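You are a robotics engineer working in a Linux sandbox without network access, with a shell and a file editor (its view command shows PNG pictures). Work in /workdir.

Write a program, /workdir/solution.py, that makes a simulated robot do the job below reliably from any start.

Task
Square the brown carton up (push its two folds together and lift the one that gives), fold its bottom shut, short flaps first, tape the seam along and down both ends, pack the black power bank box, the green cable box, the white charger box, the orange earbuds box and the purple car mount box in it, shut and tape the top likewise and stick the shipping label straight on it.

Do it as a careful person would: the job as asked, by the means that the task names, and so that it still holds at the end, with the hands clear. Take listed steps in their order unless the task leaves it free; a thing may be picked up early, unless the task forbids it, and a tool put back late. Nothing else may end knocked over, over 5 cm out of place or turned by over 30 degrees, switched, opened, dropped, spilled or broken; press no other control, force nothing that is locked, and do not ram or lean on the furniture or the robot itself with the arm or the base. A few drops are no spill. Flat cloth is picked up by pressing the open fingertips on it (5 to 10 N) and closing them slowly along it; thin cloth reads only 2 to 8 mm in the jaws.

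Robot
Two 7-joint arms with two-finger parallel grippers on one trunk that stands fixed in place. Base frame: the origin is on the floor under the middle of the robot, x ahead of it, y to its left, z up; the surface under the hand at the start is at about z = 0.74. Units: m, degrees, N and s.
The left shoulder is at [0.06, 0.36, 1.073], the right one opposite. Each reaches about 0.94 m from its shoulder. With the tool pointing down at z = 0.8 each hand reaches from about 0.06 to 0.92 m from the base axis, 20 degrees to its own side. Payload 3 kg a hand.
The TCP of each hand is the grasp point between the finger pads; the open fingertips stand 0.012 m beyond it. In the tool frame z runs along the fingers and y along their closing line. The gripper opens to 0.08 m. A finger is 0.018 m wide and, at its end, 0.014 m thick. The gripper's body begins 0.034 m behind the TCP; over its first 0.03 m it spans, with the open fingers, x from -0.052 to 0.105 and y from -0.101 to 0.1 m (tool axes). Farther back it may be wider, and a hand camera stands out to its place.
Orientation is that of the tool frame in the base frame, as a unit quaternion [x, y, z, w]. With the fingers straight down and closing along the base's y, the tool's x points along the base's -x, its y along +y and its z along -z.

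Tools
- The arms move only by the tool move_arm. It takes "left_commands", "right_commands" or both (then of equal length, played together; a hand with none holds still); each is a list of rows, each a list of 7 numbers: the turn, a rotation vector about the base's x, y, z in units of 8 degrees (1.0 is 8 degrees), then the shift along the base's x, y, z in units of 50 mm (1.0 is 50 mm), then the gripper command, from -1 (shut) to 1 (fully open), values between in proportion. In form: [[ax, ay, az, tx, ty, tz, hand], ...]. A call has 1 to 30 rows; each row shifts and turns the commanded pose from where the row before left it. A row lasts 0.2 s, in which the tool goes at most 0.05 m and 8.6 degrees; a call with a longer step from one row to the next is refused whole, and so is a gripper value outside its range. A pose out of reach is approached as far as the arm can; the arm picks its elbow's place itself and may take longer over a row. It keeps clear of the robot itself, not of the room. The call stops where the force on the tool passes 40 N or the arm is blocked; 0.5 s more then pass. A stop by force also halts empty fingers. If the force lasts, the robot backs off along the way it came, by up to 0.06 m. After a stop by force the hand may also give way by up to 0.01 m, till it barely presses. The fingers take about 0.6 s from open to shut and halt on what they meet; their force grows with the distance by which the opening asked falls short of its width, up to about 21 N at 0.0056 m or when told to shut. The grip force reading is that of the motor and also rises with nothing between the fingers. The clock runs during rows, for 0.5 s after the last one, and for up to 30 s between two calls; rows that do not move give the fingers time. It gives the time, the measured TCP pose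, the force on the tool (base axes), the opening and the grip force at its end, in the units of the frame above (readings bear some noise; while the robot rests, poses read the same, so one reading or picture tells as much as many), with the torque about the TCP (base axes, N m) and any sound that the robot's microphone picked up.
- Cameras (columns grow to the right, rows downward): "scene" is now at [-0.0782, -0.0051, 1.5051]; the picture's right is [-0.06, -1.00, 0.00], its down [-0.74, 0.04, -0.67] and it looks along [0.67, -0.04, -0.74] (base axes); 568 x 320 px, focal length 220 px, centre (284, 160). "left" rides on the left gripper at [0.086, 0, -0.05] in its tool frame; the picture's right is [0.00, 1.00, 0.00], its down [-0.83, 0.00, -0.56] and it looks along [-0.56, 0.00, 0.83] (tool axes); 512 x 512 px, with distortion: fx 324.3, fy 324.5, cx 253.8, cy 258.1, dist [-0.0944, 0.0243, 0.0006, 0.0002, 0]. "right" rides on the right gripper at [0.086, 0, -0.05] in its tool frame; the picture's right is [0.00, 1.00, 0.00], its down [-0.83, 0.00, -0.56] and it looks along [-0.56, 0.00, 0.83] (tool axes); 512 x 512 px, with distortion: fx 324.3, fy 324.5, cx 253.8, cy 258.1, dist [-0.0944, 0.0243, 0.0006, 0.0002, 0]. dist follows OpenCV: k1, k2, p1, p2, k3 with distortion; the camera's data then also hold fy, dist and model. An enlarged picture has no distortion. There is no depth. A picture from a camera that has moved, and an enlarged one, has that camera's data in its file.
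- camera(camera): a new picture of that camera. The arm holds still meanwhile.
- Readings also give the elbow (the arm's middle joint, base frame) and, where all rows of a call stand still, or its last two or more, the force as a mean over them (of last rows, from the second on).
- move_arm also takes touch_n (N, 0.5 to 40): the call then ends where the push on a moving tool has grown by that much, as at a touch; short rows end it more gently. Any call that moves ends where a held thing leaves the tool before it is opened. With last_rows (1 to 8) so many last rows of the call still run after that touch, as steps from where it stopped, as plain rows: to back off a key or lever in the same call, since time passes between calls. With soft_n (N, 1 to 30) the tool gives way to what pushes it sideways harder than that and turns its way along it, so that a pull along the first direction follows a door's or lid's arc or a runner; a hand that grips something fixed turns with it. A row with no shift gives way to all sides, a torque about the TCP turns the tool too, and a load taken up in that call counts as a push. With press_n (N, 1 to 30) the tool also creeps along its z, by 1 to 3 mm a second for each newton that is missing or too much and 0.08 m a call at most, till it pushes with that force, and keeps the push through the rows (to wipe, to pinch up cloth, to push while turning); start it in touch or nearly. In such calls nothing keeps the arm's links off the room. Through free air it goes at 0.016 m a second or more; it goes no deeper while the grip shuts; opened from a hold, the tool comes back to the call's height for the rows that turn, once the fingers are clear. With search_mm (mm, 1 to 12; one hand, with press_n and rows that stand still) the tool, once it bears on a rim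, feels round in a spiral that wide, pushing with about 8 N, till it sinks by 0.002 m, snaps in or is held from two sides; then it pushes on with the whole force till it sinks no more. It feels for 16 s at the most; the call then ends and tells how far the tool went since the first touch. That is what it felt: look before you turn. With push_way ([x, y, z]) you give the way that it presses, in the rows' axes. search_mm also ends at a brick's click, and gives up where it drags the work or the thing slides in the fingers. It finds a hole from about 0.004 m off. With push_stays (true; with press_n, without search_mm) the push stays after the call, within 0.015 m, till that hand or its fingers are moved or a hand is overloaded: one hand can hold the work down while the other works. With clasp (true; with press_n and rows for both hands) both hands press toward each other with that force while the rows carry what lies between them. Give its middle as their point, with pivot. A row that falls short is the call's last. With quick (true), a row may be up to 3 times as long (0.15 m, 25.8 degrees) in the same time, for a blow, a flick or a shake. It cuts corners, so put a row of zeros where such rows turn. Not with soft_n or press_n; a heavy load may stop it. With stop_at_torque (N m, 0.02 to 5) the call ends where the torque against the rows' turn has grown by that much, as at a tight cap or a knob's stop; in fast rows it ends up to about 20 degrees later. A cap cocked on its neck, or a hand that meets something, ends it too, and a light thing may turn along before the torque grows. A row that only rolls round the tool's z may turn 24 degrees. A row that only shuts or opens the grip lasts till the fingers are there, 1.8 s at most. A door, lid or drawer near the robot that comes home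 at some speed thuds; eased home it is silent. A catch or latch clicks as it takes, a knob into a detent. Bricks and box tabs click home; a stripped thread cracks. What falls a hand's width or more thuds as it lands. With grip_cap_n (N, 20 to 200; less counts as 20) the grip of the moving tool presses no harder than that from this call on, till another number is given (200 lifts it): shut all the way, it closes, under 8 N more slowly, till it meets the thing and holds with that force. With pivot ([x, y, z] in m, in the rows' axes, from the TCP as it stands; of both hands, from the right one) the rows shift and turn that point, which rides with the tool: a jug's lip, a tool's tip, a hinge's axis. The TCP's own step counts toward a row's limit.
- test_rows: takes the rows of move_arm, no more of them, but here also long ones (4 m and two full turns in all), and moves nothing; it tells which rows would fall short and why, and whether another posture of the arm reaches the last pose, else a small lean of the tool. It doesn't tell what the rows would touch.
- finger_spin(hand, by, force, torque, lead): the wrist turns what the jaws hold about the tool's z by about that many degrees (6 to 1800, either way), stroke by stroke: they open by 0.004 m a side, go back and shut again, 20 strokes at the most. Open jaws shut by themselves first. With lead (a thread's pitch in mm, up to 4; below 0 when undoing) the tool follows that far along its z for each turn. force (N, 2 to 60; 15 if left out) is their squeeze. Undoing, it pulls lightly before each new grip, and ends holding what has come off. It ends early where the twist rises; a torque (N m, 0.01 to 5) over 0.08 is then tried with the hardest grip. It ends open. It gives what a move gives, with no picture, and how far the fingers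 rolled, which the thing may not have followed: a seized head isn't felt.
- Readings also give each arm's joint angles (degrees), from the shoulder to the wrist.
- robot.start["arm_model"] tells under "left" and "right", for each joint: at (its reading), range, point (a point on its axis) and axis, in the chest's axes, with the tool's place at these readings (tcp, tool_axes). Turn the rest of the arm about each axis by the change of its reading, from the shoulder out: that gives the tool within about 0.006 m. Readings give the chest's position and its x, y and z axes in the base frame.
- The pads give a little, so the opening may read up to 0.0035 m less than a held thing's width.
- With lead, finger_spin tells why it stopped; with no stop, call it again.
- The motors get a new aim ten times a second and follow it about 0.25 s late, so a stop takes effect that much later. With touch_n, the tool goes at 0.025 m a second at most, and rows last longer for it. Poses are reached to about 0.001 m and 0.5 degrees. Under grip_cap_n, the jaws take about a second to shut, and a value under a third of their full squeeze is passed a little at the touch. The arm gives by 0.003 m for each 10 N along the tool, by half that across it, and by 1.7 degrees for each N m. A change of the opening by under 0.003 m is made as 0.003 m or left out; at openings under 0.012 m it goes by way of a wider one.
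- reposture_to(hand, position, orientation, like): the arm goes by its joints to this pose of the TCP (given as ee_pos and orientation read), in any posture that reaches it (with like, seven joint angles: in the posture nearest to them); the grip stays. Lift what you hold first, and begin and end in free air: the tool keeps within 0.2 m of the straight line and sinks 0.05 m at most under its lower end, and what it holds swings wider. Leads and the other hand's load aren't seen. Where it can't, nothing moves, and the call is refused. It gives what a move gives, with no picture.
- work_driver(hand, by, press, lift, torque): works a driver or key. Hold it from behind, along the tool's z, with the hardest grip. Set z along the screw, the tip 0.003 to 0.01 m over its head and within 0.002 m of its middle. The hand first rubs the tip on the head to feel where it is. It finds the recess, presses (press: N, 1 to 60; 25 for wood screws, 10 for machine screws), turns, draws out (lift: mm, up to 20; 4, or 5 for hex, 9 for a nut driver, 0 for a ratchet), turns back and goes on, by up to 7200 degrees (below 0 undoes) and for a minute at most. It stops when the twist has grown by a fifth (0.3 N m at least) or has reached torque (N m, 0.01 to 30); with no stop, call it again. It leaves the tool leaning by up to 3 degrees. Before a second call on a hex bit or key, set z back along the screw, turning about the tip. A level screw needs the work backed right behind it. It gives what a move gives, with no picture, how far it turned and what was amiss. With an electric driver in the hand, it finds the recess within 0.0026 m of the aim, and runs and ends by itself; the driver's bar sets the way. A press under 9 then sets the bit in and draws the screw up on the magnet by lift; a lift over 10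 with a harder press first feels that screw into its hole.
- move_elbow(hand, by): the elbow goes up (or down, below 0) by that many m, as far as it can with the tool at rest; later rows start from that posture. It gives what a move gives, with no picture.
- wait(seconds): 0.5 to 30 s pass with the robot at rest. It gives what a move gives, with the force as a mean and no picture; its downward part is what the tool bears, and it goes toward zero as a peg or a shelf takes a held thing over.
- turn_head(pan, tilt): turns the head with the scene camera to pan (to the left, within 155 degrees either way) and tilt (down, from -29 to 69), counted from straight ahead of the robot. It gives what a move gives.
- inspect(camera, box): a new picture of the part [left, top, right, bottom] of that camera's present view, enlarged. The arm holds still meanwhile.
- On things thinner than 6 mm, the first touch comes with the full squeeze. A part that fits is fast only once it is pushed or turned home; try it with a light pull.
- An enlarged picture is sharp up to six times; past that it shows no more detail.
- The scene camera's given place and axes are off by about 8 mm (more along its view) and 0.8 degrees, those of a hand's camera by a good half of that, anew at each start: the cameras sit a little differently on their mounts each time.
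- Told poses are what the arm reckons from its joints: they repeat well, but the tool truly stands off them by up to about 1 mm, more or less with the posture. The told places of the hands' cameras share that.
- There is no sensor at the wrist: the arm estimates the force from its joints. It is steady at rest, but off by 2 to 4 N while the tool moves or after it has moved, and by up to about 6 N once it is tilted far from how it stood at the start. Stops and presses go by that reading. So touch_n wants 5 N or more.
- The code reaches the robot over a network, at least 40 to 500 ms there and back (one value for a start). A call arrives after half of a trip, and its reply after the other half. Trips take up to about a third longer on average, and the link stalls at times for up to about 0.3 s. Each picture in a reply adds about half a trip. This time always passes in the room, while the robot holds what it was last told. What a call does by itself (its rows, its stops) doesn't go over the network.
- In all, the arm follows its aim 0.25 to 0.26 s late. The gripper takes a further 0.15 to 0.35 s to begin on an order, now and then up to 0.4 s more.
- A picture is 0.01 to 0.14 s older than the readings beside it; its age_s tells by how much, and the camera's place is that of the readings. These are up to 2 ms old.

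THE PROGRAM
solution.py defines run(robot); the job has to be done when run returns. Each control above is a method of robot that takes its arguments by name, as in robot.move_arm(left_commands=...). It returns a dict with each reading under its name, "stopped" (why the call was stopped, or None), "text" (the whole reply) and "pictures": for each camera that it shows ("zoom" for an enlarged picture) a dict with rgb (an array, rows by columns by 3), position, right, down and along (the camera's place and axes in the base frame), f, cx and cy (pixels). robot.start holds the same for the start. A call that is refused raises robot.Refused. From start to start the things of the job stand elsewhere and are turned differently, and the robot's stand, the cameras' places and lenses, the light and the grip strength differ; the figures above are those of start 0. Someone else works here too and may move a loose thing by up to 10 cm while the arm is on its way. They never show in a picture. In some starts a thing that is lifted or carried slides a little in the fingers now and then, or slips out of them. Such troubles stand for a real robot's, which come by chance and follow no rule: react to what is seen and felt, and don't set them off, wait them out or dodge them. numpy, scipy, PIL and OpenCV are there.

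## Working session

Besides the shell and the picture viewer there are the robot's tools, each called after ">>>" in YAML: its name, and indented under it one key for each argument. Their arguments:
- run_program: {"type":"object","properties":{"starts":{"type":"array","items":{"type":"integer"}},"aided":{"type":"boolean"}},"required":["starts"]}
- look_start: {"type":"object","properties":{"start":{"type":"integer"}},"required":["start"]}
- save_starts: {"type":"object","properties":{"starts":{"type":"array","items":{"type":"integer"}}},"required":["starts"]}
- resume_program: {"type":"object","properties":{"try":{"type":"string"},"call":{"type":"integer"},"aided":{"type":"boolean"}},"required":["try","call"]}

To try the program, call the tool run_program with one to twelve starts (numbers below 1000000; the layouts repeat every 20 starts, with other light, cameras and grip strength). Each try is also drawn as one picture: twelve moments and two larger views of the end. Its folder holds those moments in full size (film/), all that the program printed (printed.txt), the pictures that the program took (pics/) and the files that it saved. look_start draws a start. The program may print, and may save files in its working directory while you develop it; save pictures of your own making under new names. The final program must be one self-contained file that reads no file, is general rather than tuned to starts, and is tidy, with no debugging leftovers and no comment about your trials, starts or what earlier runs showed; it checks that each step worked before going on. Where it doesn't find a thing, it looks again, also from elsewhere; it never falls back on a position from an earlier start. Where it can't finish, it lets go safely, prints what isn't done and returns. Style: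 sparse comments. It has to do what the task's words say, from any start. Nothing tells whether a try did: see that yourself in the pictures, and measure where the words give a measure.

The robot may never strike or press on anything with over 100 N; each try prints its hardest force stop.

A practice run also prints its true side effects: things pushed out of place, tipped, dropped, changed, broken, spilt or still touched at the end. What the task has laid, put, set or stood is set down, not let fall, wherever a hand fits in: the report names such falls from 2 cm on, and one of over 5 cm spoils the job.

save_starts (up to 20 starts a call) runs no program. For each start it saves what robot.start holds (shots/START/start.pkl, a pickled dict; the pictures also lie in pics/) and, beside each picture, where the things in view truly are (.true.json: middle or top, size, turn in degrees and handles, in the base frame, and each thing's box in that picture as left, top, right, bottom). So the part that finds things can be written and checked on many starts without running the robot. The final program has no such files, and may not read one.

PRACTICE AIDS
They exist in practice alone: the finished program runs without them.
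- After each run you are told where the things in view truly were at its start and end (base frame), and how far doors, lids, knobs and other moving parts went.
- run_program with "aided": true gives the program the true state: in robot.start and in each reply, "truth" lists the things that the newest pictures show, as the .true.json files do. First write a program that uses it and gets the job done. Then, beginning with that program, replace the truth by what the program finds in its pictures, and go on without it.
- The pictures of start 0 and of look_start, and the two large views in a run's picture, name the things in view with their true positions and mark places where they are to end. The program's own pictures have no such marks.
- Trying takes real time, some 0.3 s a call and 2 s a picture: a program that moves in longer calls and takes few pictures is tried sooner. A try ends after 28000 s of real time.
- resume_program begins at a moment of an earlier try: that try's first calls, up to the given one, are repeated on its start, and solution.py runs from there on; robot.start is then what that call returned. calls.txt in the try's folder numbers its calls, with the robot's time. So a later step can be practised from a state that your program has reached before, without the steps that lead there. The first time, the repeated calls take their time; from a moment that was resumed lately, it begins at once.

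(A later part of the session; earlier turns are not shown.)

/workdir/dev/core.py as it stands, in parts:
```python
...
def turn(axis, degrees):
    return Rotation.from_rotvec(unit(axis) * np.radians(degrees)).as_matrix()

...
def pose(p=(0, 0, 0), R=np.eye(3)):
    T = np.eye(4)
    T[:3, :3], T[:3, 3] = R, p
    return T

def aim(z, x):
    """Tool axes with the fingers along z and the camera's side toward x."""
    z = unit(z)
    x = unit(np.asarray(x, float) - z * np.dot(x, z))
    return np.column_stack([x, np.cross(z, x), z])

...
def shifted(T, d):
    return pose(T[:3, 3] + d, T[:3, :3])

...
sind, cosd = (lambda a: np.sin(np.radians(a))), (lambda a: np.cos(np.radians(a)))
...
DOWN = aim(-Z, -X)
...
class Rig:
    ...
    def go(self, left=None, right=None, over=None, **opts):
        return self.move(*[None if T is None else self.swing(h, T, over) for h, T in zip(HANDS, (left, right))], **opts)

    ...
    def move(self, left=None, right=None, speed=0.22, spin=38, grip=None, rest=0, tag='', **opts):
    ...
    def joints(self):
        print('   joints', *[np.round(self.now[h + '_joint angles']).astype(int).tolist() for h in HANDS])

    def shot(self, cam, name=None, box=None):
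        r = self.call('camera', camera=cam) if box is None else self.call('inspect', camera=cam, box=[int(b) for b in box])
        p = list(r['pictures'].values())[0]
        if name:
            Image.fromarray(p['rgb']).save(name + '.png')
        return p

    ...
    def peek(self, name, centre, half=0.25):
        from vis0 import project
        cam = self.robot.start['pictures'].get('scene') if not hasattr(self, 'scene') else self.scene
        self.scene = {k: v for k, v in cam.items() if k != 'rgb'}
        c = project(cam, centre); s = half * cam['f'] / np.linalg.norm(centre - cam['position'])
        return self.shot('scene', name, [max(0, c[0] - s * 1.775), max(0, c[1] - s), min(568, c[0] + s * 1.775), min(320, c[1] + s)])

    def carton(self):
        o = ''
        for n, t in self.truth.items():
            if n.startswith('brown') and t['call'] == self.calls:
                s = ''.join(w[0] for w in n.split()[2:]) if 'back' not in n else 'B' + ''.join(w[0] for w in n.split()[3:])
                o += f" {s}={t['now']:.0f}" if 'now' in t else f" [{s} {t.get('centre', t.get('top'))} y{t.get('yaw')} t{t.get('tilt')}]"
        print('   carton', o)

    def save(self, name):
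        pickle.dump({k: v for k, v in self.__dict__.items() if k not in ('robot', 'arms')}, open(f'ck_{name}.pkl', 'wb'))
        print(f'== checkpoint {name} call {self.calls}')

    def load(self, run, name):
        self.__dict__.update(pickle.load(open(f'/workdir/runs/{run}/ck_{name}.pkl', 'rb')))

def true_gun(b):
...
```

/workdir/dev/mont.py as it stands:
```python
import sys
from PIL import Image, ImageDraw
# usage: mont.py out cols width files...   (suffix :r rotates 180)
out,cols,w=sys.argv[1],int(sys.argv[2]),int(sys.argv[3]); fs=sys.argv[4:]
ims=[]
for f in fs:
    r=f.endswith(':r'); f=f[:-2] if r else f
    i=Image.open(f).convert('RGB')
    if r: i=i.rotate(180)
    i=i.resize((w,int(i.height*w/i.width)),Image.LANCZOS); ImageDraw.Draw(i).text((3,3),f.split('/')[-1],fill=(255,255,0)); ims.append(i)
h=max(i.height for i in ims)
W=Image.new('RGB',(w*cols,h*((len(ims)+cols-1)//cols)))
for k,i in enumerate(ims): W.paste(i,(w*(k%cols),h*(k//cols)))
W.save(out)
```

>>> resume_program:
  try: "031_start0"
  call: 48
  aided: true

```text
start 0: the program ran to its end; ended at 96 s after 6 calls; force stops 1, the hardest at 49 N; side effects: order carton back bottom is still touched; order carton front bottom is still touched; picture: runs/032_start0/film.png
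truly, at the start (base frame, m): brown carton middle [0.542, 0.046, 0.742], turned -91.0 degrees; black power bank box middle [0.491, 0.25, 0.762], turned -92.0 degrees; brown carton inside top [0.497, 0.046, 0.818], turned -91.0 degrees; green cable box middle [0.576, 0.361, 0.76], turned -92.0 degrees; white charger box middle [0.609, 0.251, 0.765], turned -90.0 degrees; orange earbuds box middle [0.691, 0.361, 0.763], turned -90.0 degrees; purple car mount box middle [0.706, 0.251, 0.765], turned -88.0 degrees; shipping label middle [0.578, -0.502, 0.815], turned -92.0 degrees; picking mat middle [0.591, 0.306, 0.744], turned -90.0 degrees; brown carton back wall middle [0.538, -0.104, 0.751], turned to 178.0 degrees (shut 90.0, open 0.0); brown carton back bottom flap middle [0.45, -0.103, 0.751], turned to 0.0 degrees (shut 90.0, open 0.0); brown carton back top flap middle [0.627, -0.106, 0.751], turned to 0.0 degrees (shut 90.0, open 0.0); brown carton left bottom flap middle [0.457, 0.082, 0.748], turned to 0.0 degrees (shut 90.0, open 0.0); brown carton front bottom flap middle [0.453, 0.047, 0.742], turned to 0.0 degrees (shut 90.0, open 0.0); brown carton left wall middle [0.542, 0.081, 0.748], turned to 2.0 degrees (shut 90.0, open 0.0); brown carton front top flap middle [0.63, 0.044, 0.742], turned to 0.0 degrees (shut 90.0, open 0.0)
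truly, at the end (base frame, m): brown carton middle [0.544, 0.065, 0.866], turned 180.0 degrees; black power bank box middle [0.491, 0.25, 0.762], turned -92.0 degrees; brown carton inside top [0.544, -0.012, 0.911], turned 180.0 degrees; green cable box middle [0.576, 0.361, 0.76], turned -92.0 degrees; white charger box middle [0.609, 0.251, 0.765], turned -90.0 degrees; orange earbuds box middle [0.691, 0.361, 0.763], turned -90.0 degrees; purple car mount box middle [0.706, 0.251, 0.765], turned -88.0 degrees; shipping label middle [0.578, -0.502, 0.815], turned -92.0 degrees; brown carton back bottom flap middle [0.544, -0.08, 0.954], turned to 12.9 degrees (shut 90.0, open 0.0); brown carton front bottom flap middle [0.544, 0.056, 0.954], turned to 13.3 degrees (shut 90.0, open 0.0); brown carton back wall middle [0.544, -0.089, 0.866], turned to 90.0 degrees (shut 90.0, open 0.0); brown carton left bottom flap middle [0.618, -0.012, 0.921], turned to 77.7 degrees (shut 90.0, open 0.0); brown carton right bottom flap middle [0.469, -0.011, 0.92], turned to 79.2 degrees (shut 90.0, open 0.0); brown carton left wall middle [0.656, -0.012, 0.866], turned to 90.0 degrees (shut 90.0, open 0.0); brown carton right wall middle [0.432, -0.011, 0.866], turned to 90.0 degrees (shut 90.0, open 0.0); brown carton back top flap middle [0.544, -0.088, 0.778], turned to 1.1 degrees (shut 90.0, open 0.0)
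truly, parts that move: brown carton back wall turns from 90 (shut) to 0 (open) degrees: 178 at the start, 89.6 to 178 on the way, 90 at the end; brown carton back bottom flap turns from 90 (shut) to 0 (open) degrees: 0 at the start, 0 to 14.4 on the way, 12.9 at the end; brown carton back top flap turns from 90 (shut) to 0 (open) degrees: 0 at the start, 0 to 1.1 on the way, 1.1 at the end; brown carton left bottom flap turns from 90 (shut) to 0 (open) degrees: 0 at the start, 0 to 137.4 on the way, 77.7 at the end; brown carton front bottom flap turns from 90 (shut) to 0 (open) degrees: 0 at the start, 0 to 14.9 on the way, 13.3 at the end; brown carton left wall turns from 90 (shut) to 0 (open) degrees: 2 at the start, 2 to 90.4 on the way, 90 at the end; brown carton front top flap turns from 90 (shut) to 0 (open) degrees: 0 at the start, -0.6 to 0.2 on the way, -0.6 at the end; brown carton left top flap turns from 90 (shut) to 0 (open) degrees: 0 at the start, 0 to 0 on the way, 0 at the end
#49 t86  | l [0.669, -0.01, 1.065] e[0, 3, 0] 0d F[1.8, -1.4, 2.2] g80.0/0 | r [0.416, -0.013, 1.064] e[1, 0, 0] 0d F[-1.0, -0.2, -0.9] g80.0/0 
#50 t88  | l [0.639, 0.14, 1.066] e[0, 3, 1] 0d F[1.1, -1.2, 2.0] g60.0/0 | r [0.445, -0.164, 1.065] e[0, -1, 0] 0d F[0.1, 0.2, -0.2] g60.0/0 
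#51 t92  | l [0.545, 0.115, 0.987] e[0, 3, 1] 0d F[2.0, -2.0, 1.7] g60.0/0 | r [0.546, -0.135, 0.985] e[1, 0, 0] 0d F[-0.2, 0.1, 0.7] g60.0/0 
   joints [-66, 34, 86, 137, 20, 28, -91] [-10, 3, 25, 134, 61, 49, -119]
#52 t95 (30, 0.06) | l [0.551, 0.065, 0.984] e[6, 17, 5] 0d F[2.3, 34.2, 11.8] g60.0/0 | r [0.55, -0.088, 0.985] e[5, -17, 5] 1d F[-0.5, -34.5, 8.1] g60.0/0 
   carton  [ [0.544, 0.066, 0.866] y180.0 t90] [i [0.544, -0.011, 0.911] y180.0 tNone] Bw=90 Bbf=14 lbf=78 fbf=15 lw=90 ftf=-0 rw=90 rbf=79
#54 t96 (60, 0.06) | l [0.553, 0.066, 0.983] e[8, 43, 24] 0d F[2.3, 4.1, 3.7] g60.0/0 | r [0.553, -0.091, 0.983] e[8, -43, 24] 1d F[0.7, -5.9, 0.6] g60.0/0 {'stopped': 'stopped in row 2 (right hand): the force on the tool passed its limit at 49 N (the reading'}
```

```bash
cd /workdir
cat > solution.py <<'E'
import sys; sys.path.insert(0,'/workdir/dev')
from core import *
def run(robot):
    b=Rig(robot); b.load('031_start0','mid'); b.strict=False; b.verbose=True
    c=np.array([0.54,0,0.92])
    K=pose([0.544,-0.012,0.913])
    def pair(x,z): return [K@pose([s*x,0,z+0.012],aim(-Z,s*Y)) for s in (1,-1)]
    def way(*xz,**k):
        W=[pair(*p) for p in xz]; return b.move([w[0] for w in W],[w[1] for w in W],tag=str(xz[-1]),**k)
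    def see(n): b.peek(n,c,0.2); b.carton()
    way((0.127,-0.033),(0.135,-0.035),speed=0.03,rest=3); see('a')
    way((0.14,-0.035),speed=0.03,rest=5); see('b')
    way((0.127,-0.03),(0.127,0.07)); see('c')
    b.save('shorts')
    K=pose([0.545,-0.012,0.917])
    def side(s,a,r,out=0,tilt=45):
        n=s*Y*cosd(a)+Z*sind(a); p=s*Y*(0.077-r*sind(a))+Z*r*cosd(a)+n*(0.002+out+0.009*abs(cosd(a+tilt)))
        return K@pose(p,aim(-Z*cosd(tilt)-s*Y*sind(tilt),s*Y))@pose([0,0,-0.012])
    def way(*xz,**k):
        W=[[side(s,*p) for s in (1,-1)] for p in xz]; return b.move([w[0] for w in W],[w[1] for w in W],tag=str(xz[-1]),**k)
    l,r=b.cmd['left'],b.cmd['right']
    b.move([shifted(l,[0,0,0.07]),shifted(l,[-0.03,0.15,0.07])],[shifted(r,[0,0,0.07]),shifted(r,[0.03,-0.15,0.07])],grip=dict(left=0.06,right=0.06))
    b.go(side(1,0,0.06,0.03),side(-1,0,0.06,0.03)); b.joints()
    way((0,0.06),(15,0.06),(30,0.06),speed=0.04,rest=3); see('d')
    if way((45,0.06),(60,0.06),speed=0.04,rest=3): return
    see('e')
    way((75,0.06),(90,0.06),speed=0.04,rest=10); see('f')
    b.save('pressed')
    way((70,0.06),(45,0.06),(30,0.06,0.05)); see('g')
    b.save('longs')
E
```

```text
(no output)
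```

>>> resume_program:
  try: "031_start0"
  call: 42
  aided: true

```text
start 0: the program ran to its end; ended at 98 s after 16 calls; force stops 0; side effects: none; picture: runs/033_start0/film.png
truly, at the start (base frame, m): brown carton middle [0.542, 0.046, 0.742], turned -91.0 degrees; black power bank box middle [0.491, 0.25, 0.762], turned -92.0 degrees; brown carton inside top [0.497, 0.046, 0.818], turned -91.0 degrees; green cable box middle [0.576, 0.361, 0.76], turned -92.0 degrees; white charger box middle [0.609, 0.251, 0.765], turned -90.0 degrees; orange earbuds box middle [0.691, 0.361, 0.763], turned -90.0 degrees; purple car mount box middle [0.706, 0.251, 0.765], turned -88.0 degrees; shipping label middle [0.578, -0.502, 0.815], turned -92.0 degrees; picking mat middle [0.591, 0.306, 0.744], turned -90.0 degrees; brown carton back wall middle [0.538, -0.104, 0.751], turned to 178.0 degrees (shut 90.0, open 0.0); brown carton back bottom flap middle [0.45, -0.103, 0.751], turned to 0.0 degrees (shut 90.0, open 0.0); brown carton back top flap middle [0.627, -0.106, 0.751], turned to 0.0 degrees (shut 90.0, open 0.0); brown carton left bottom flap middle [0.457, 0.082, 0.748], turned to 0.0 degrees (shut 90.0, open 0.0); brown carton front bottom flap middle [0.453, 0.047, 0.742], turned to 0.0 degrees (shut 90.0, open 0.0); brown carton left wall middle [0.542, 0.081, 0.748], turned to 2.0 degrees (shut 90.0, open 0.0); brown carton front top flap middle [0.63, 0.044, 0.742], turned to 0.0 degrees (shut 90.0, open 0.0)
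truly, at the end (base frame, m): brown carton middle [0.543, 0.066, 0.866], turned -180.0 degrees; black power bank box middle [0.491, 0.25, 0.762], turned -92.0 degrees; brown carton inside top [0.543, -0.011, 0.911], turned -180.0 degrees; green cable box middle [0.576, 0.361, 0.76], turned -92.0 degrees; white charger box middle [0.609, 0.251, 0.765], turned -90.0 degrees; orange earbuds box middle [0.691, 0.361, 0.763], turned -90.0 degrees; purple car mount box middle [0.706, 0.251, 0.765], turned -88.0 degrees; shipping label middle [0.578, -0.502, 0.815], turned -92.0 degrees; brown carton back bottom flap middle [0.541, -0.06, 0.943], turned to 47.0 degrees (shut 90.0, open 0.0); brown carton front bottom flap middle [0.543, 0.038, 0.943], turned to 46.9 degrees (shut 90.0, open 0.0); brown carton back wall middle [0.541, -0.088, 0.866], turned to 90.7 degrees (shut 90.0, open 0.0); brown carton left bottom flap middle [0.616, -0.01, 0.911], turned to 93.0 degrees (shut 90.0, open 0.0); brown carton right bottom flap middle [0.468, -0.011, 0.914], turned to 89.4 degrees (shut 90.0, open 0.0); brown carton left wall middle [0.654, -0.011, 0.866], turned to 89.3 degrees (shut 90.0, open 0.0); brown carton right wall middle [0.43, -0.011, 0.866], turned to 89.3 degrees (shut 90.0, open 0.0); brown carton back top flap middle [0.541, -0.088, 0.778], turned to -0.0 degrees (shut 90.0, open 0.0)
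truly, parts that move: brown carton back wall turns from 90 (shut) to 0 (open) degrees: 178 at the start, 89.6 to 178 on the way, 90.7 at the end; brown carton back bottom flap turns from 90 (shut) to 0 (open) degrees: 0 at the start, 0 to 86.6 on the way, 47 at the end; brown carton back top flap turns from 90 (shut) to 0 (open) degrees: 0 at the start, 0 to 0.2 on the way, -0 at the end; brown carton left bottom flap turns from 90 (shut) to 0 (open) degrees: 0 at the start, 0 to 165.6 on the way, 93 at the end; brown carton front bottom flap turns from 90 (shut) to 0 (open) degrees: 0 at the start, 0 to 86.6 on the way, 46.9 at the end; brown carton left wall turns from 90 (shut) to 0 (open) degrees: 2 at the start, 2 to 90.4 on the way, 89.3 at the end; brown carton front top flap turns from 90 (shut) to 0 (open) degrees: 0 at the start, -0.2 to 0.7 on the way, 0.7 at the end; brown carton left top flap turns from 90 (shut) to 0 (open) degrees: 0 at the start, 0 to 0 on the way, 0 at the end
 -0.01, 0.89] e[-2, 2, 0] 0d F[-2.6, -0.3, 1.7] g80.0/0 | r [0.412, -0.013, 0.89] e[2, -1, 0] 0d F[4.1, 0.5, 0.4] g80.0/0 
   carton  [ [0.543, 0.064, 0.866] y-180.0 t90] [i [0.543, -0.012, 0.911] y-180.0 tNone] Bw=90 Bbf=0 lbf=156 lw=90 ltf=0 rw=90 rbf=152 rtf=0
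#45 t79 (0.14, -0.035) | l [0.681, -0.01, 0.889] e[-3, 2, -1] 0d F[-2.4, -2.2, -0.4] g80.0/0 | r [0.407, -0.013, 0.89] e[3, -1, 0] 0d F[3.9, 0.8, -1.1] g80.0/0 
   carton  [ [0.542, 0.065, 0.868] y-180.0 t90] [i [0.541, -0.012, 0.912] y-180.0 tNone] Bw=90 Bbf=0 lbf=166 lw=90 ltf=0 rw=90 rbf=157 rtf=0
#47 t81 (0.127, 0.07) | l [0.671, -0.01, 0.995] e[0, 3, 0] 0d F[2.3, -0.4, -0.6] g80.0/0 | r [0.418, -0.012, 0.995] e[1, -1, 0] 0d F[-0.2, -0.4, -0.4] g80.0/0 
   carton  [ [0.543, 0.065, 0.866] y-180.0 t90] [i [0.543, -0.012, 0.911] y-180.0 tNone] Bw=90 Bbf=0 lbf=93 fbf=-0 lw=90 rw=90 rbf=89 rtf=0
== checkpoint shorts call 48
#49 t83  | l [0.64, 0.141, 1.066] e[-1, 3, 1] 0d F[1.5, -2.4, 2.6] g60.0/0 | r [0.448, -0.162, 1.065] e[1, 0, 0] 0d F[-1.5, 0.4, -0.8] g60.0/0 
#50 t86  | l [0.544, 0.115, 0.986] e[-1, 3, 1] 0d F[1.0, -2.2, 1.7] g60.0/0 | r [0.547, -0.136, 0.985] e[2, -1, 0] 1d F[-0.7, 0.4, -0.3] g60.0/0 
   joints [-66, 34, 87, 138, 20, 27, -91] [-10, 3, 26, 133, 61, 49, -119]
#51 t90 (30, 0.06) | l [0.545, 0.051, 0.981] e[0, 4, 1] 0d F[0.5, 3.8, 4.1] g60.0/0 | r [0.547, -0.073, 0.98] e[2, -2, 0] 0d F[-1.0, -5.9, 1.9] g60.0/0 
   carton  [ [0.543, 0.065, 0.866] y-180.0 t90] [i [0.543, -0.011, 0.911] y-180.0 tNone] Bw=91 Bbf=28 Btf=0 lbf=93 fbf=27 lw=89 rw=89 rbf=89
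#53 t92 (60, 0.06) | l [0.545, 0.027, 0.962] e[0, 3, 2] 0d F[1.0, 3.1, 7.1] g60.0/0 | r [0.547, -0.05, 0.961] e[2, -2, 2] 0d F[0.4, -5.5, 5.2] g60.0/0 
   carton  [ [0.543, 0.066, 0.866] y-180.0 t90] [i [0.543, -0.011, 0.911] y-180.0 tNone] Bw=91 Bbf=56 Btf=0 lbf=93 fbf=56 lw=89 rw=89 rbf=89
#55 t96 (90, 0.06) | l [0.545, 0.016, 0.937] e[0, 3, 3] 0d F[1.5, 2.0, 7.1] g60.0/0 | r [0.547, -0.039, 0.937] e[2, -2, 3] 0d F[0.5, -3.7, 4.6] g60.0/0 
   carton  [ [0.543, 0.066, 0.866] y-180.0 t90] [i [0.543, -0.011, 0.911] y-180.0 tNone] Bw=91 Bbf=87 lbf=93 fbf=87 lw=89 ftf=1 rw=89 rbf=90
== checkpoint pressed call 56
#57 t98 (30, 0.06, 0.05) | l [0.544, 0.092, 1.006] e[-1, 2, 1] 0d F[0.5, -0.7, 0.5] g60.0/0 | r [0.546, -0.114, 1.005] e[1, 0, 0] 0d F[0.0, 0.1, -0.4] g60.0/0 
   carton  [ [0.543, 0.066, 0.866] y-180.0 t90] [i [0.543, -0.011, 0.911] y-180.0 tNone] Bw=91 Bbf=47 Btf=-0 lbf=93 fbf=47 lw=89 rw=89 rbf=89
== checkpoint longs call 58
```

```bash
cd /workdir
ls runs/010_start0 runs/011_start0 runs/012_start0 runs/016_start0; cat runs/012_start0/solution.py; cat runs/011_start0/solution.py; cat runs/016_start0/solution.py
```

```text
runs/010_start0:
a.png
b.png
calls.txt
ck_square.pkl
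film
film.png
pics
printed.txt
solution.py

runs/011_start0:
calls.txt
ck_lifted.pkl
ck_upright.pkl
film
film.png
g0.png
g1.png
g2.png
g3.png
pics
printed.txt
solution.py

runs/012_start0:
calls.txt
ck_laid.pkl
film
film.png
pics
printed.txt
solution.py
t1.png
t2.png
t3.png

runs/016_start0:
a0.png
a1.png
b0.png
b1.png
calls.txt
film
film.png
pics
printed.txt
solution.py
import sys; sys.path.insert(0,'/workdir/dev')
from core import *
def run(robot):
    b=Rig(robot); b.load('011_start0','upright')
    b.shot('scene'); g=true_gun(b)
    def gun(p,n):
        R=np.column_stack([-Z,X,-Y])@turn(Z,-n)
        return pose(p,R)@pose([-0.1415,0.0505,0])@g
    LH=aim([0,-0.5,-1],-Y)
    b.move(pose([0.54,0.12,0.8],LH),gun([0.64,-0.1,0.8],-30),grip=dict(left=0.07),rest=3)
    b.move(pose([0.54,0.12,0.757],LH),speed=0.05,rest=3)
    b.shot('scene'); g=true_gun(b)
    b.move(None,gun([0.64,-0.1,0.768],-30),speed=0.05,rest=3); print(b.now['right_moment'])
    b.move(None,gun([0.64,-0.1,0.7605],-30),speed=0.05,rest=3); print(b.now['right_moment'])
    b.shot('scene'); true_gun(b)
    for x in (0.62,0.58,0.52):
        b.move(None,gun([x,-0.1,0.7605],-30),speed=0.05,rest=3); print(b.now['right_moment'])
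    b.peek('t1',np.array([0.56,-0.1,0.8]),0.12); true_gun(b)
    b.save('laid')
    b.move(None,gun([0.50,-0.1,0.80],-30),speed=0.05,rest=3); print(b.now['right_moment'])
    b.peek('t2',np.array([0.56,-0.1,0.8]),0.12); true_gun(b)
    b.shot('left','t3')
    print(b.now['text']); print(b.truth.keys())
import sys; sys.path.insert(0,'/workdir/dev')
from core import *
def run(robot):
    b=Rig(robot)
    G=pose([0.6,-0.319,0.769],turn(Z,11))
    g=pose([-0.04,-0.0164,-0.002],DOWN)
    b.move(pose([0.45,0.45,1.1],DOWN),shifted(G@g,[0,0,0.1]),grip=dict(right=0.05))
    b.move(None,G@g,speed=0.1,rest=2)
    b.grip(right=0,rest=5)
    b.shot('right','g0'); print(b.truth['red tape gun'])
    b.move(None,shifted(G@g,[0,0,0.1]),speed=0.1,rest=3)
    b.shot('right','g1'); print(b.truth['red tape gun']); print(b.now['right_moment'])
    b.save('lifted')
    def gun(p,n):
        # roller centre at p; n: angle of 'down' in the gun frame
        R=np.column_stack([-Z,X,-Y])@turn(Z,-n)
        return pose(p,R)@pose([-0.1415,0.0505,0])@g
    b.move(None,shifted(G@g,[-0.05,0.05,0.3]))
    b.move(None,gun([0.66,-0.03,0.85],-30),rest=3); b.joints()
    b.shot('right','g2'); print(b.truth['red tape gun']); print(b.now['right_moment'])
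    b.peek('g3',np.array([0.6,0,0.9]),0.25)
    b.save('upright')
import sys; sys.path.insert(0,'/workdir/dev')
from core import *
def run(robot):
    b=Rig(robot); b.load('012_start0','laid'); b.sync(); b.shot('left'); g=true_gun(b)
    b.move(shifted(b.cmd['left'],[0,0.17,0.08]),None)
    def gun(p,n):
        R=np.column_stack([-Z,X,-Y])@turn(Z,-n)
        return pose(p,R)@pose([-0.1415,0.0505,0])@g
    y=0.081
    for i,(n,z,x0,x1) in enumerate([(-30,0.754,0.56,0.46),(46,0.755,0.585,0.585)]):
        b.move(None,gun([x0,y,0.795],n),speed=0.1)
        b.move(None,gun([x0,y,z],n),speed=0.05,rest=8,tag=f'n{n}')
        b.move(None,gun([x1,y,z],n),speed=0.03,rest=3)
        b.shot('left',f'b{i}')
        b.move(None,gun([x1,y,0.80],n),speed=0.08,rest=3)
        b.shot('left',f'a{i}'); true_gun(b)
```

```bash
cd /workdir; python3 dev/mont.py tmp/m.png 3 520 runs/011_start0/g3.png runs/016_start0/b0.png runs/016_start0/b1.png runs/011_start0/g2.png runs/016_start0/a0.png runs/016_start0/a1.png; ls runs/003_start0 runs/004_start0 runs/005_start0
```

```text
runs/003_start0:
calls.txt
film
film.png
pics
printed.txt
solution.py

runs/004_start0:
calls.txt
cart.png
feed.png
film
film.png
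gunL.png
gunR.png
guntop.png
leaf.png
leafz.png
leafz1.png
leafz2.png
leafz3.png
leafz4.png
pics
printed.txt
solution.py

runs/005_start0:
P.pkl
calls.txt
film
film.png
g1.png
g2.png
g3.png
h1.png
h2.png
h3.png
pics
printed.txt
solution.py
```

View /workdir/tmp/m.png

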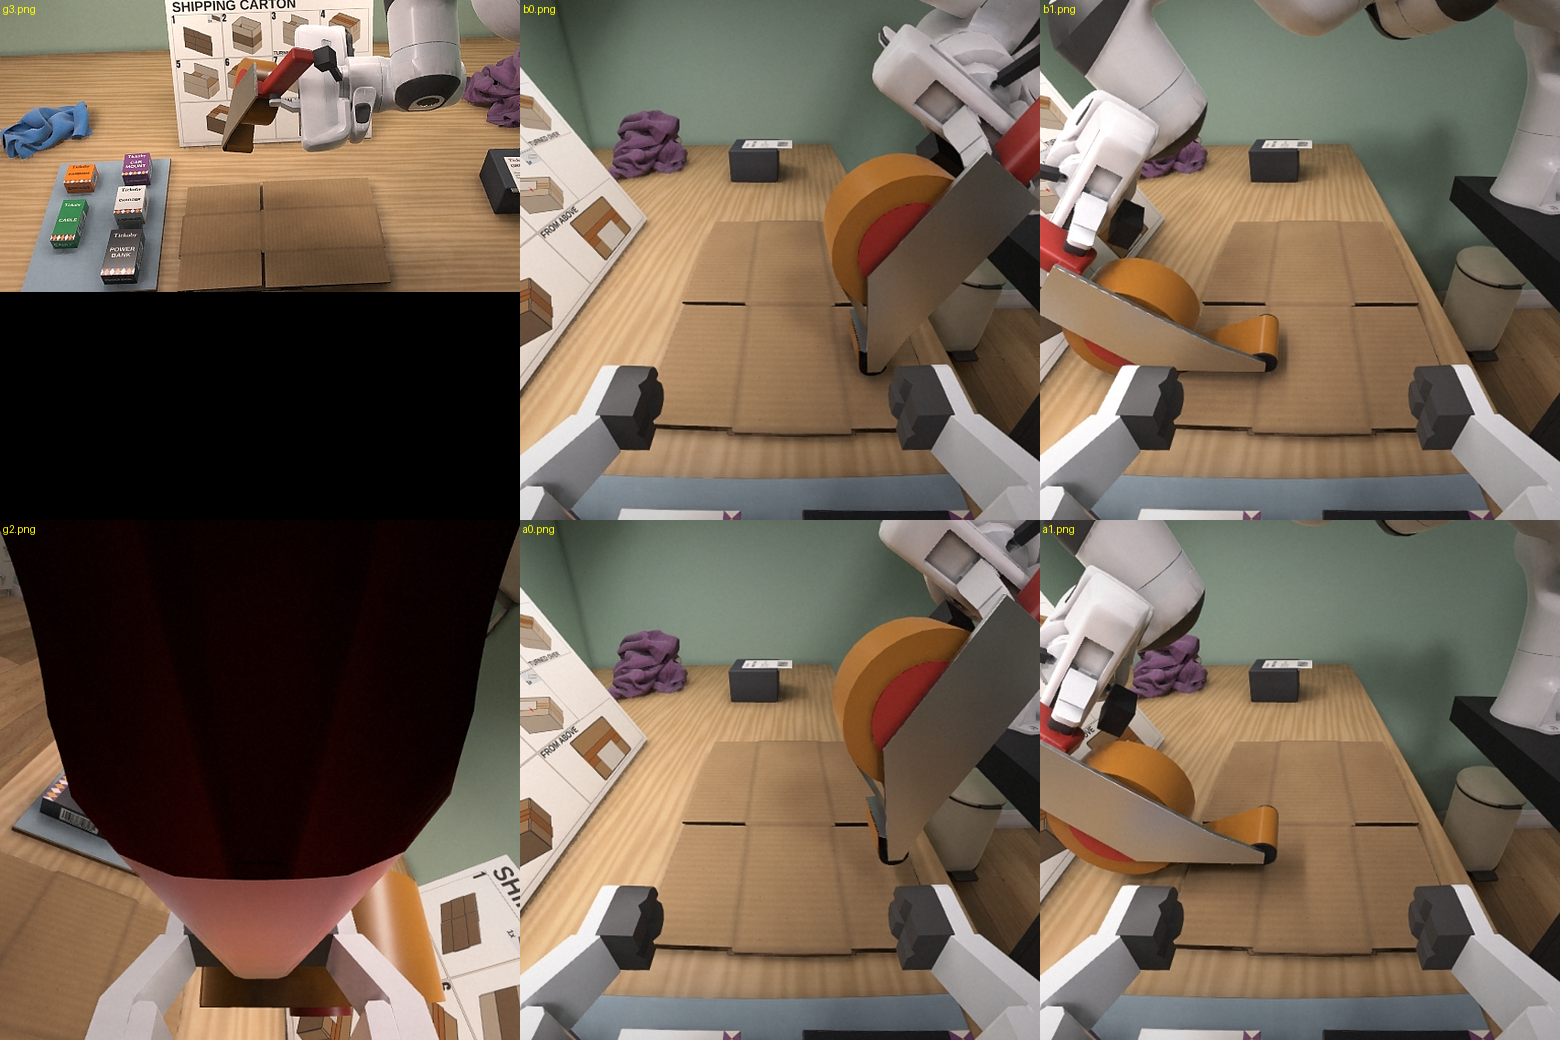

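```bash
cd /workdir; python3 dev/mont.py tmp/m.png 3 520 runs/005_start0/g1.png runs/005_start0/g2.png runs/005_start0/g3.png runs/005_start0/h1.png runs/005_start0/h2.png runs/005_start0/h3.png; python3 - <<'E'
import json
for t in json.load(open('/workdir/shots/8/pics/000_right.true.json'))['things']:
    if 'gun' in t['name'] or 'label' in t['name']: print(t)
print([ (k,v) for k,v in json.load(open('/workdir/shots/8/pics/000_right.true.json')).items() if k!='things'])
E
```

```text
{'name': 'shipping label', 'centre': [0.574, -0.495, 0.815], 'size': [0.076, 0.114, 0.0], 'yaw': -90.0, 'tilt': 0, 'foot_top_z': [0.814, 0.816]}
{'name': 'red tape gun', 'centre': [0.593, -0.332, 0.769], 'size': [0.307, 0.125, 0.058], 'yaw': 11.0, 'tilt': 0, 'foot_top_z': [0.74, 0.798], 'handles': [[0.504, -0.366, 0.769]], 'box': [10, -11, 214, 299]}
{'name': 'label feeder', 'centre': [0.6, -0.495, 0.777], 'size': [0.12, 0.118, 0.075], 'yaw': -90.0, 'tilt': 0, 'foot_top_z': [0.74, 0.815], 'box': [-15, 67, 46, 225]}
[('time_s', 0.0)]
```

View /workdir/tmp/m.png

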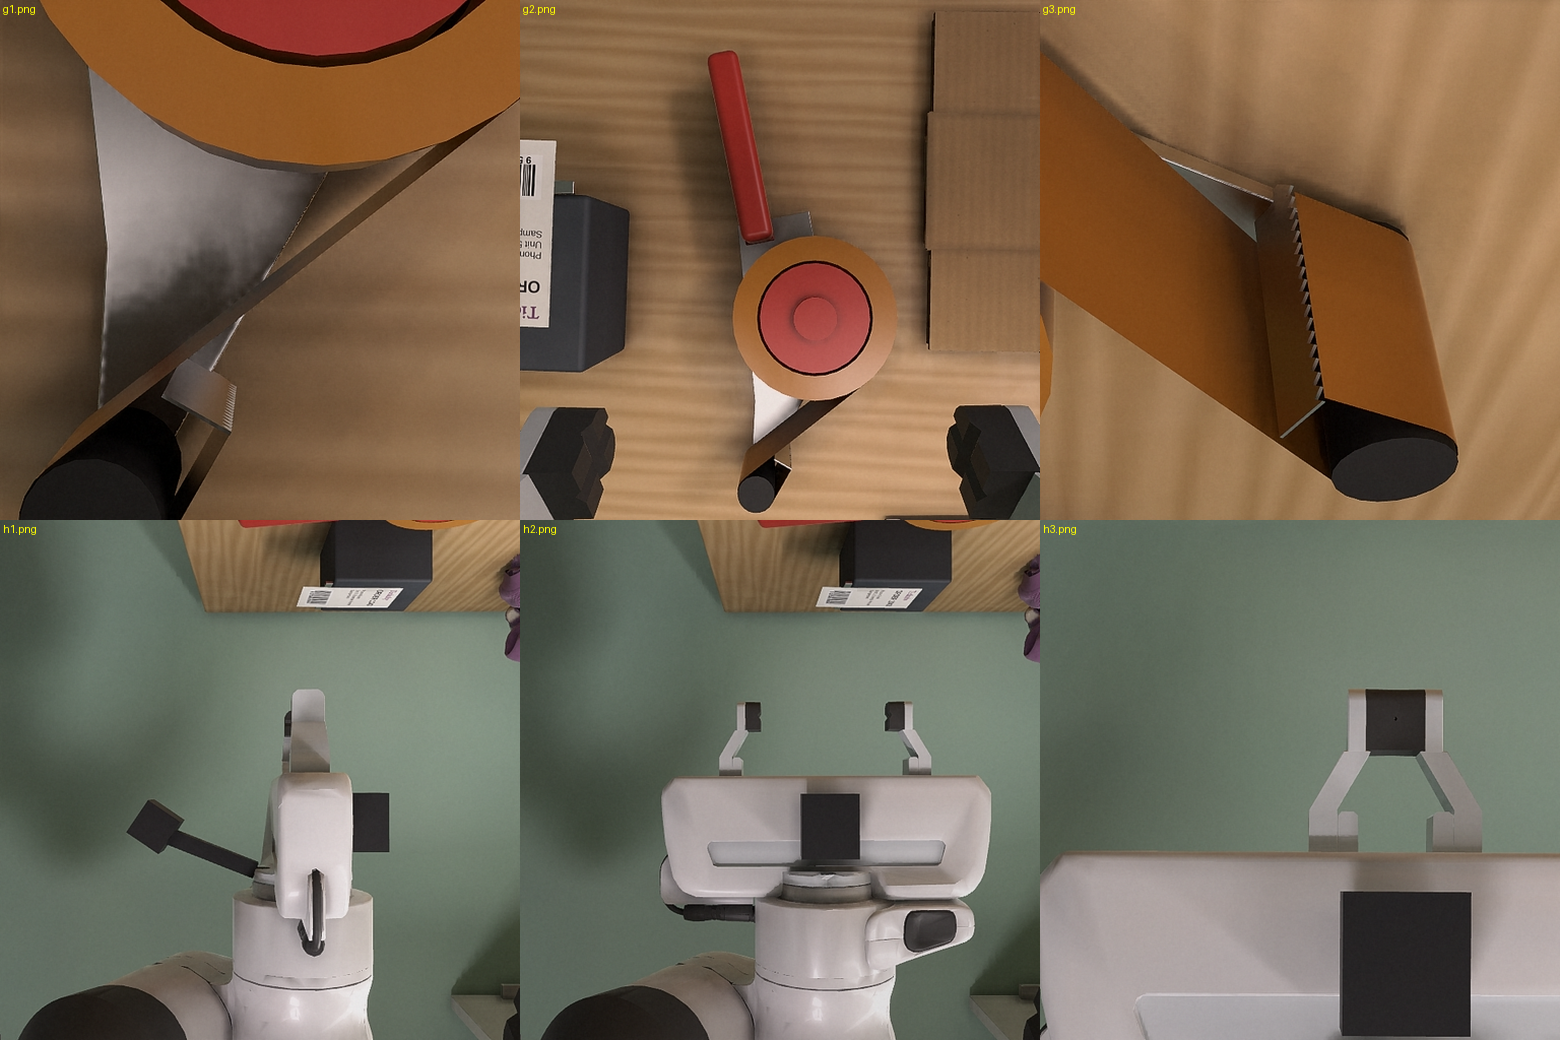

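```bash
cd /workdir; cat > solution.py <<'E'
import sys; sys.path.insert(0,'/workdir/dev')
from core import *
def run(robot):
    b=Rig(robot); b.load('033_start0','longs'); b.strict=False
    c=np.array([0.54,0,0.92])
    def see(n,c=c,h=0.2): b.peek(n,c,h); b.carton()
    K=pose([0.543,-0.011,0.917])
    G=pose([0.6,-0.319,0.769],turn(Z,11))
    g=pose([-0.04,-0.0164,0.006],DOWN)
    def hold(z): return K@pose([-0.085,0,z+0.012],DOWN)
    b.go(hold(0.07),shifted(G@g,[0,0,0.1]),over=1.05,grip=dict(left=0.056,right=0.05)); b.joints()
    b.move(hold(0.05),G@g,speed=0.1)
    for a,op in ((55,0.044),(65,0.034),(78,0.024)):
        b.move(hold(0.068*cosd(a)+0.002),grip=dict(left=op),speed=0.05)
    b.move(hold(-0.001),speed=0.04,grip=dict(right=0),rest=5); see('a')
    b.move(None,shifted(G@g,[0,0,0.1]),speed=0.1,rest=3)
    b.move(None,shifted(G@g,[0,0,0.3]))
    b.shot('right'); g=true_gun(b)
    def gun(x,z,n):
        R=np.column_stack([-Z,X,-Y])@turn(Z,-n)
        return K@pose([x,0,z],R)@pose([-0.1415,0.0505,0])@g
    b.move(None,gun(0.16,0.05,10),rest=3); b.joints()
    b.shot('right'); g=true_gun(b)
    b.move(None,gun(0.14,-0.05,10),rest=3); see('b'); true_gun(b)
    b.save('wall')
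    b.move(None,gun(0.1235,-0.05,10),speed=0.03,rest=5); b.shot('right'); true_gun(b); b.carton()
    W=[gun(0.1235,-0.005,10)]+[gun(0.112+0.0115*cosd(a),-0.001+0.012*sind(a),10) for a in (0,30,60,90)]
    b.move(None,W,speed=0.03,rest=2); see('c'); true_gun(b)
    b.move(None,gun(0.03,0.011,10),speed=0.03,rest=2); see('d'); true_gun(b)
    b.save('top')
    b.move(None,gun(0.03,0.05,10),speed=0.03,rest=2); see('e',h=0.12); b.shot('left','f')
    print(b.now['text'][-600:]); print(b.truth.keys())
E
```

```text
(no output)
```

>>> resume_program:
  try: "033_start0"
  call: 58
  aided: true

```text
start 0: the program ran to its end; ended at 138 s after 23 calls; force stops 0; side effects: order carton back bottom is still touched; order carton front bottom is still touched; tape gun is still touched; picture: runs/034_start0/film.png
truly, at the start (base frame, m): brown carton middle [0.542, 0.046, 0.742], turned -91.0 degrees; black power bank box middle [0.491, 0.25, 0.762], turned -92.0 degrees; brown carton inside top [0.497, 0.046, 0.818], turned -91.0 degrees; green cable box middle [0.576, 0.361, 0.76], turned -92.0 degrees; white charger box middle [0.609, 0.251, 0.765], turned -90.0 degrees; orange earbuds box middle [0.691, 0.361, 0.763], turned -90.0 degrees; purple car mount box middle [0.706, 0.251, 0.765], turned -88.0 degrees; shipping label middle [0.578, -0.502, 0.815], turned -92.0 degrees; picking mat middle [0.591, 0.306, 0.744], turned -90.0 degrees; brown carton back wall middle [0.538, -0.104, 0.751], turned to 178.0 degrees (shut 90.0, open 0.0); brown carton back bottom flap middle [0.45, -0.103, 0.751], turned to 0.0 degrees (shut 90.0, open 0.0); brown carton back top flap middle [0.627, -0.106, 0.751], turned to 0.0 degrees (shut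 90.0, open 0.0); brown carton left bottom flap middle [0.457, 0.082, 0.748], turned to 0.0 degrees (shut 90.0, open 0.0); brown carton front bottom flap middle [0.453, 0.047, 0.742], turned to 0.0 degrees (shut 90.0, open 0.0); brown carton left wall middle [0.542, 0.081, 0.748], turned to 2.0 degrees (shut 90.0, open 0.0); brown carton front top flap middle [0.63, 0.044, 0.742], turned to 0.0 degrees (shut 90.0, open 0.0)
truly, at the end (base frame, m): brown carton middle [0.542, 0.068, 0.866], turned 180.0 degrees; black power bank box middle [0.491, 0.25, 0.762], turned -92.0 degrees; brown carton inside top [0.542, -0.009, 0.911], turned 180.0 degrees; green cable box middle [0.576, 0.361, 0.76], turned -92.0 degrees; white charger box middle [0.609, 0.251, 0.765], turned -90.0 degrees; orange earbuds box middle [0.691, 0.361, 0.763], turned -90.0 degrees; purple car mount box middle [0.706, 0.251, 0.765], turned -88.0 degrees; shipping label middle [0.578, -0.502, 0.815], turned -92.0 degrees; brown carton right bottom flap middle [0.467, -0.009, 0.913], turned to 90.5 degrees (shut 90.0, open 0.0); red tape gun middle [0.647, -0.011, 1.096], turned 179.0 degrees; brown carton right wall middle [0.429, -0.009, 0.866], turned to 88.9 degrees (shut 90.0, open 0.0); brown carton back bottom flap middle [0.539, -0.048, 0.917], turned to 90.3 degrees (shut 90.0, open 0.0); brown carton front bottom flap middle [0.542, 0.03, 0.917], turned to 90.3 degrees (shut 90.0, open 0.0); brown carton back wall middle [0.539, -0.086, 0.866], turned to 91.1 degrees (shut 90.0, open 0.0); brown carton right top flap middle [0.429, -0.008, 0.782], turned to 0.0 degrees (shut 90.0, open 0.0); brown carton left bottom flap middle [0.615, -0.008, 0.911], turned to 93.0 degrees (shut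 90.0, open 0.0)
truly, parts that move: brown carton back wall turns from 90 (shut) to 0 (open) degrees: 178 at the start, 89.9 to 178 on the way, 91.1 at the end; brown carton back bottom flap turns from 90 (shut) to 0 (open) degrees: 0 at the start, 0 to 90.4 on the way, 90.3 at the end; brown carton back top flap turns from 90 (shut) to 0 (open) degrees: 0 at the start, 0 to 0.7 on the way, 0.6 at the end; brown carton left bottom flap turns from 90 (shut) to 0 (open) degrees: 0 at the start, 0 to 165.6 on the way, 93 at the end; brown carton front bottom flap turns from 90 (shut) to 0 (open) degrees: 0 at the start, 0 to 90.3 on the way, 90.3 at the end; brown carton left wall turns from 90 (shut) to 0 (open) degrees: 2 at the start, 2 to 90.1 on the way, 89.3 at the end; brown carton front top flap turns from 90 (shut) to 0 (open) degrees: 0 at the start, 0 to 0.7 on the way, 0.7 at the end; brown carton right wall turns from 90 (shut) to 0 (open) degrees: 90.1 at the start, 88.9 to 90.1 on the way, 88.9 at the end
0399 -0.0167  0.0067] droop 21.5 twist 0.1 roller [ 0.682 -0.012  0.867] 90 True
== checkpoint wall call 72
#73 t126  | r [0.733, -0.019, 1.039] e[1, -1, -1] 0d F[0.9, 0.8, -4.1] g22.0/21 
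   grasp in gun [-0.0409 -0.0166  0.007 ] droop 21.5 twist 0.4 roller [ 0.668 -0.012  0.865] 90 True
   carton  [ [0.543, 0.068, 0.867] y180.0 t90] [i [0.543, -0.009, 0.911] y180.0 tNone] Bw=91 Bbf=90 lbf=93 fbf=90 rw=89 rbf=90 rtf=0
#75 t130  | r [0.722, -0.019, 1.1] e[2, -1, 0] 0d F[3.9, -0.1, -1.6] g22.0/21 {'heard': 'rip'}
   carton  [ [0.543, 0.068, 0.866] y180.0 t90] [i [0.543, -0.009, 0.911] y180.0 tNone] Bw=91 Bbf=90 lbf=93 fbf=90 rw=89 rbf=90 rtf=0
   grasp in gun [-0.0402 -0.0166  0.007 ] droop 21.5 twist 0.3 roller [ 0.657 -0.012  0.927] 90 True
#77 t134  | r [0.638, -0.019, 1.102] e[1, -1, 1] 1d F[0.6, 1.3, 3.0] g22.0/21 {'heard': 'rip, rip'}
   carton  [ [0.542, 0.068, 0.866] y180.0 t90] [i [0.542, -0.009, 0.911] y180.0 tNone] Bw=91 Bbf=90 lbf=93 fbf=90 rw=89 rbf=90 rtf=0
   grasp in gun [-0.0407 -0.0167  0.0075] droop 22.2 twist 0.1 roller [ 0.57  -0.009  0.93 ] 90 True
== checkpoint top call 78
#79 t137  | r [0.638, -0.019, 1.139] e[0, -1, -1] 0d F[-1.0, 0.1, -4.7] g22.0/21 
   carton  [ [0.542, 0.068, 0.866] y180.0 t90] [i [0.542, -0.009, 0.911] y180.0 tNone] Bw=91 Bbf=90 lbf=93 fbf=90 rw=89 rbf=90 rtf=0
1, -26.1, 45.3, 60.9]
left_elbow: [0.2241, 0.3349, 1.354]
right_ee_pos: [0.638, -0.0189, 1.1389]
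right_orientation: [0.619, 0.545, 0.342, -0.45]
right_contact_force: [-1.0, 0.1, -4.7]
right_mean force: [-0.93, 0.09, -4.48]
right_moment: [0.08, 0.13, 0.2]
right_finger_gap: 0.022
right_grasp_force: 21.1
right_joint angles: [-19.5, 18.0, 41.7, 105.2, 66.9, 60.5, 80.1]
right_elbow: [0.2261, -0.36, 1.3542]
right joints allow a turn about the tool's z of: [40.0, -350.0]
chest position: [0.0001, -0.0, 1.0731]
chest axes: [[1.0, 0.0, 0.0], [0.0, 1.0, 0.0], [0.0, 0.0, 1.0]]
head pan, tilt: [-3.4, 47.9]
dict_keys(['brown carton', 'black power bank box', 'brown carton inside', 'green cable box', 'white charger box', 'orange earbuds box', 'purple car mount box', 'shipping label', 'picking mat', 'brown carton back wall', 'brown carton back bottom flap', 'brown carton back top flap', 'brown carton left bottom flap', 'brown carton front bottom flap', 'brown carton left wall', 'brown carton front top flap', 'red tape gun', 'brown carton left top flap', 'brown carton right wall', 'brown carton right bottom flap', 'brown carton right top flap', 'leaflet', 'label feeder'])
```

```bash
cd /workdir
head -22 runs/034_start0/printed.txt | cut -c1-220; python3 dev/mont.py tmp/m.png 2 760 runs/034_start0/b.png runs/034_start0/d.png runs/034_start0/e.png runs/034_start0/f.png
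```

```text
#59 t104  | l [0.458, -0.008, 1.0] e[0, 3, 1] 0d F[3.1, -1.8, 2.6] g56.0/0 | r [0.564, -0.343, 0.875] e[0, -1, 0] 0d F[0.5, 0.4, -0.4] g50.0/0 
   joints [-26, 11, 71, 125, -14, 52, 52] [-25, 13, 26, 136, -10, 32, -2]
#60 t106  | l [0.458, -0.008, 0.98] e[0, 3, 1] 0d F[1.2, -2.7, 2.4] g56.0/0 | r [0.564, -0.344, 0.775] e[0, -1, 0] 0d F[-0.7, 0.8, -0.6] g50.0/0 
#61 t107  | l [0.458, -0.008, 0.972] e[0, 3, 1] 0d F[2.0, -0.2, 3.1] g44.0/0 
#62 t109  | l [0.458, -0.009, 0.962] e[1, 2, 2] 0d F[2.5, -2.4, 5.6] g34.0/0 
#63 t110  | l [0.458, -0.008, 0.948] e[0, 3, 3] 0d F[0.2, -2.6, 7.3] g23.8/0 
#64 t112  | l [0.459, -0.009, 0.932] e[1, 2, 4] 0d F[1.6, -1.7, 10.2] g23.0/0 | r [0.564, -0.343, 0.775] e[0, -1, 0] 0d F[0.0, -0.3, -0.3] g22.0/21 
   carton  [ [0.543, 0.068, 0.866] y180.0 t90] Bw=91 Bbf=89 lbf=93 fbf=89 rw=89 rbf=90 rtf=0
#66 t115  | r [0.564, -0.343, 0.876] e[0, 0, 0] 0d F[0.0, -0.6, -5.3] g22.0/21 
#67 t116  | r [0.564, -0.344, 1.075] e[1, -1, 0] 0d F[0.5, 0.6, -4.8] g22.0/21 
   grasp in gun [-0.0405 -0.0173  0.0072] droop 22.2 twist 0.2 roller [ 0.733 -0.344  0.999] 22 True
#69 t121  | r [0.768, -0.018, 1.139] e[1, 0, -1] 1d F[0.4, 0.6, -3.0] g22.0/21 
   joints [-17, 21, 61, 127, -26, 45, 61] [-7, 42, 33, 70, 51, 65, 92]
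   grasp in gun [-0.0399 -0.0166  0.0074] droop 21.7 twist 0.5 roller [ 0.705 -0.011  0.966] 90 True
#71 t123  | r [0.749, -0.019, 1.039] e[1, 0, 0] 0d F[-0.3, 0.4, -3.3] g22.0/21 
   carton  [ [0.543, 0.068, 0.867] y180.0 t90] [i [0.543, -0.009, 0.911] y180.0 tNone] Bw=91 Bbf=90 lbf=93 fbf=90 rw=89 rbf=90 rtf=0
   grasp in gun [-0.0399 -0.0167  0.0067] droop 21.5 twist 0.1 roller [ 0.682 -0.012  0.867] 90 True
== checkpoint wall call 72
#73 t126  | r [0.733, -0.019, 1.039] e[1, -1, -1] 0d F[0.9, 0.8, -4.1] g22.0/21 
   grasp in gun [-0.0409 -0.0166  0.007 ] droop 21.5 twist 0.4 roller [ 0.668 -0.012  0.865] 90 True
   carton  [ [0.543, 0.068, 0.867] y180.0 t90] [i [0.543, -0.009, 0.911] y180.0 tNone] Bw=91 Bbf=90 lbf=93 fbf=90 rw=89 rbf=90 rtf=0
#75 t130  | r [0.722, -0.019, 1.1] e[2, -1, 0] 0d F[3.9, -0.1, -1.6] g22.0/21 {'heard': 'rip'}
```

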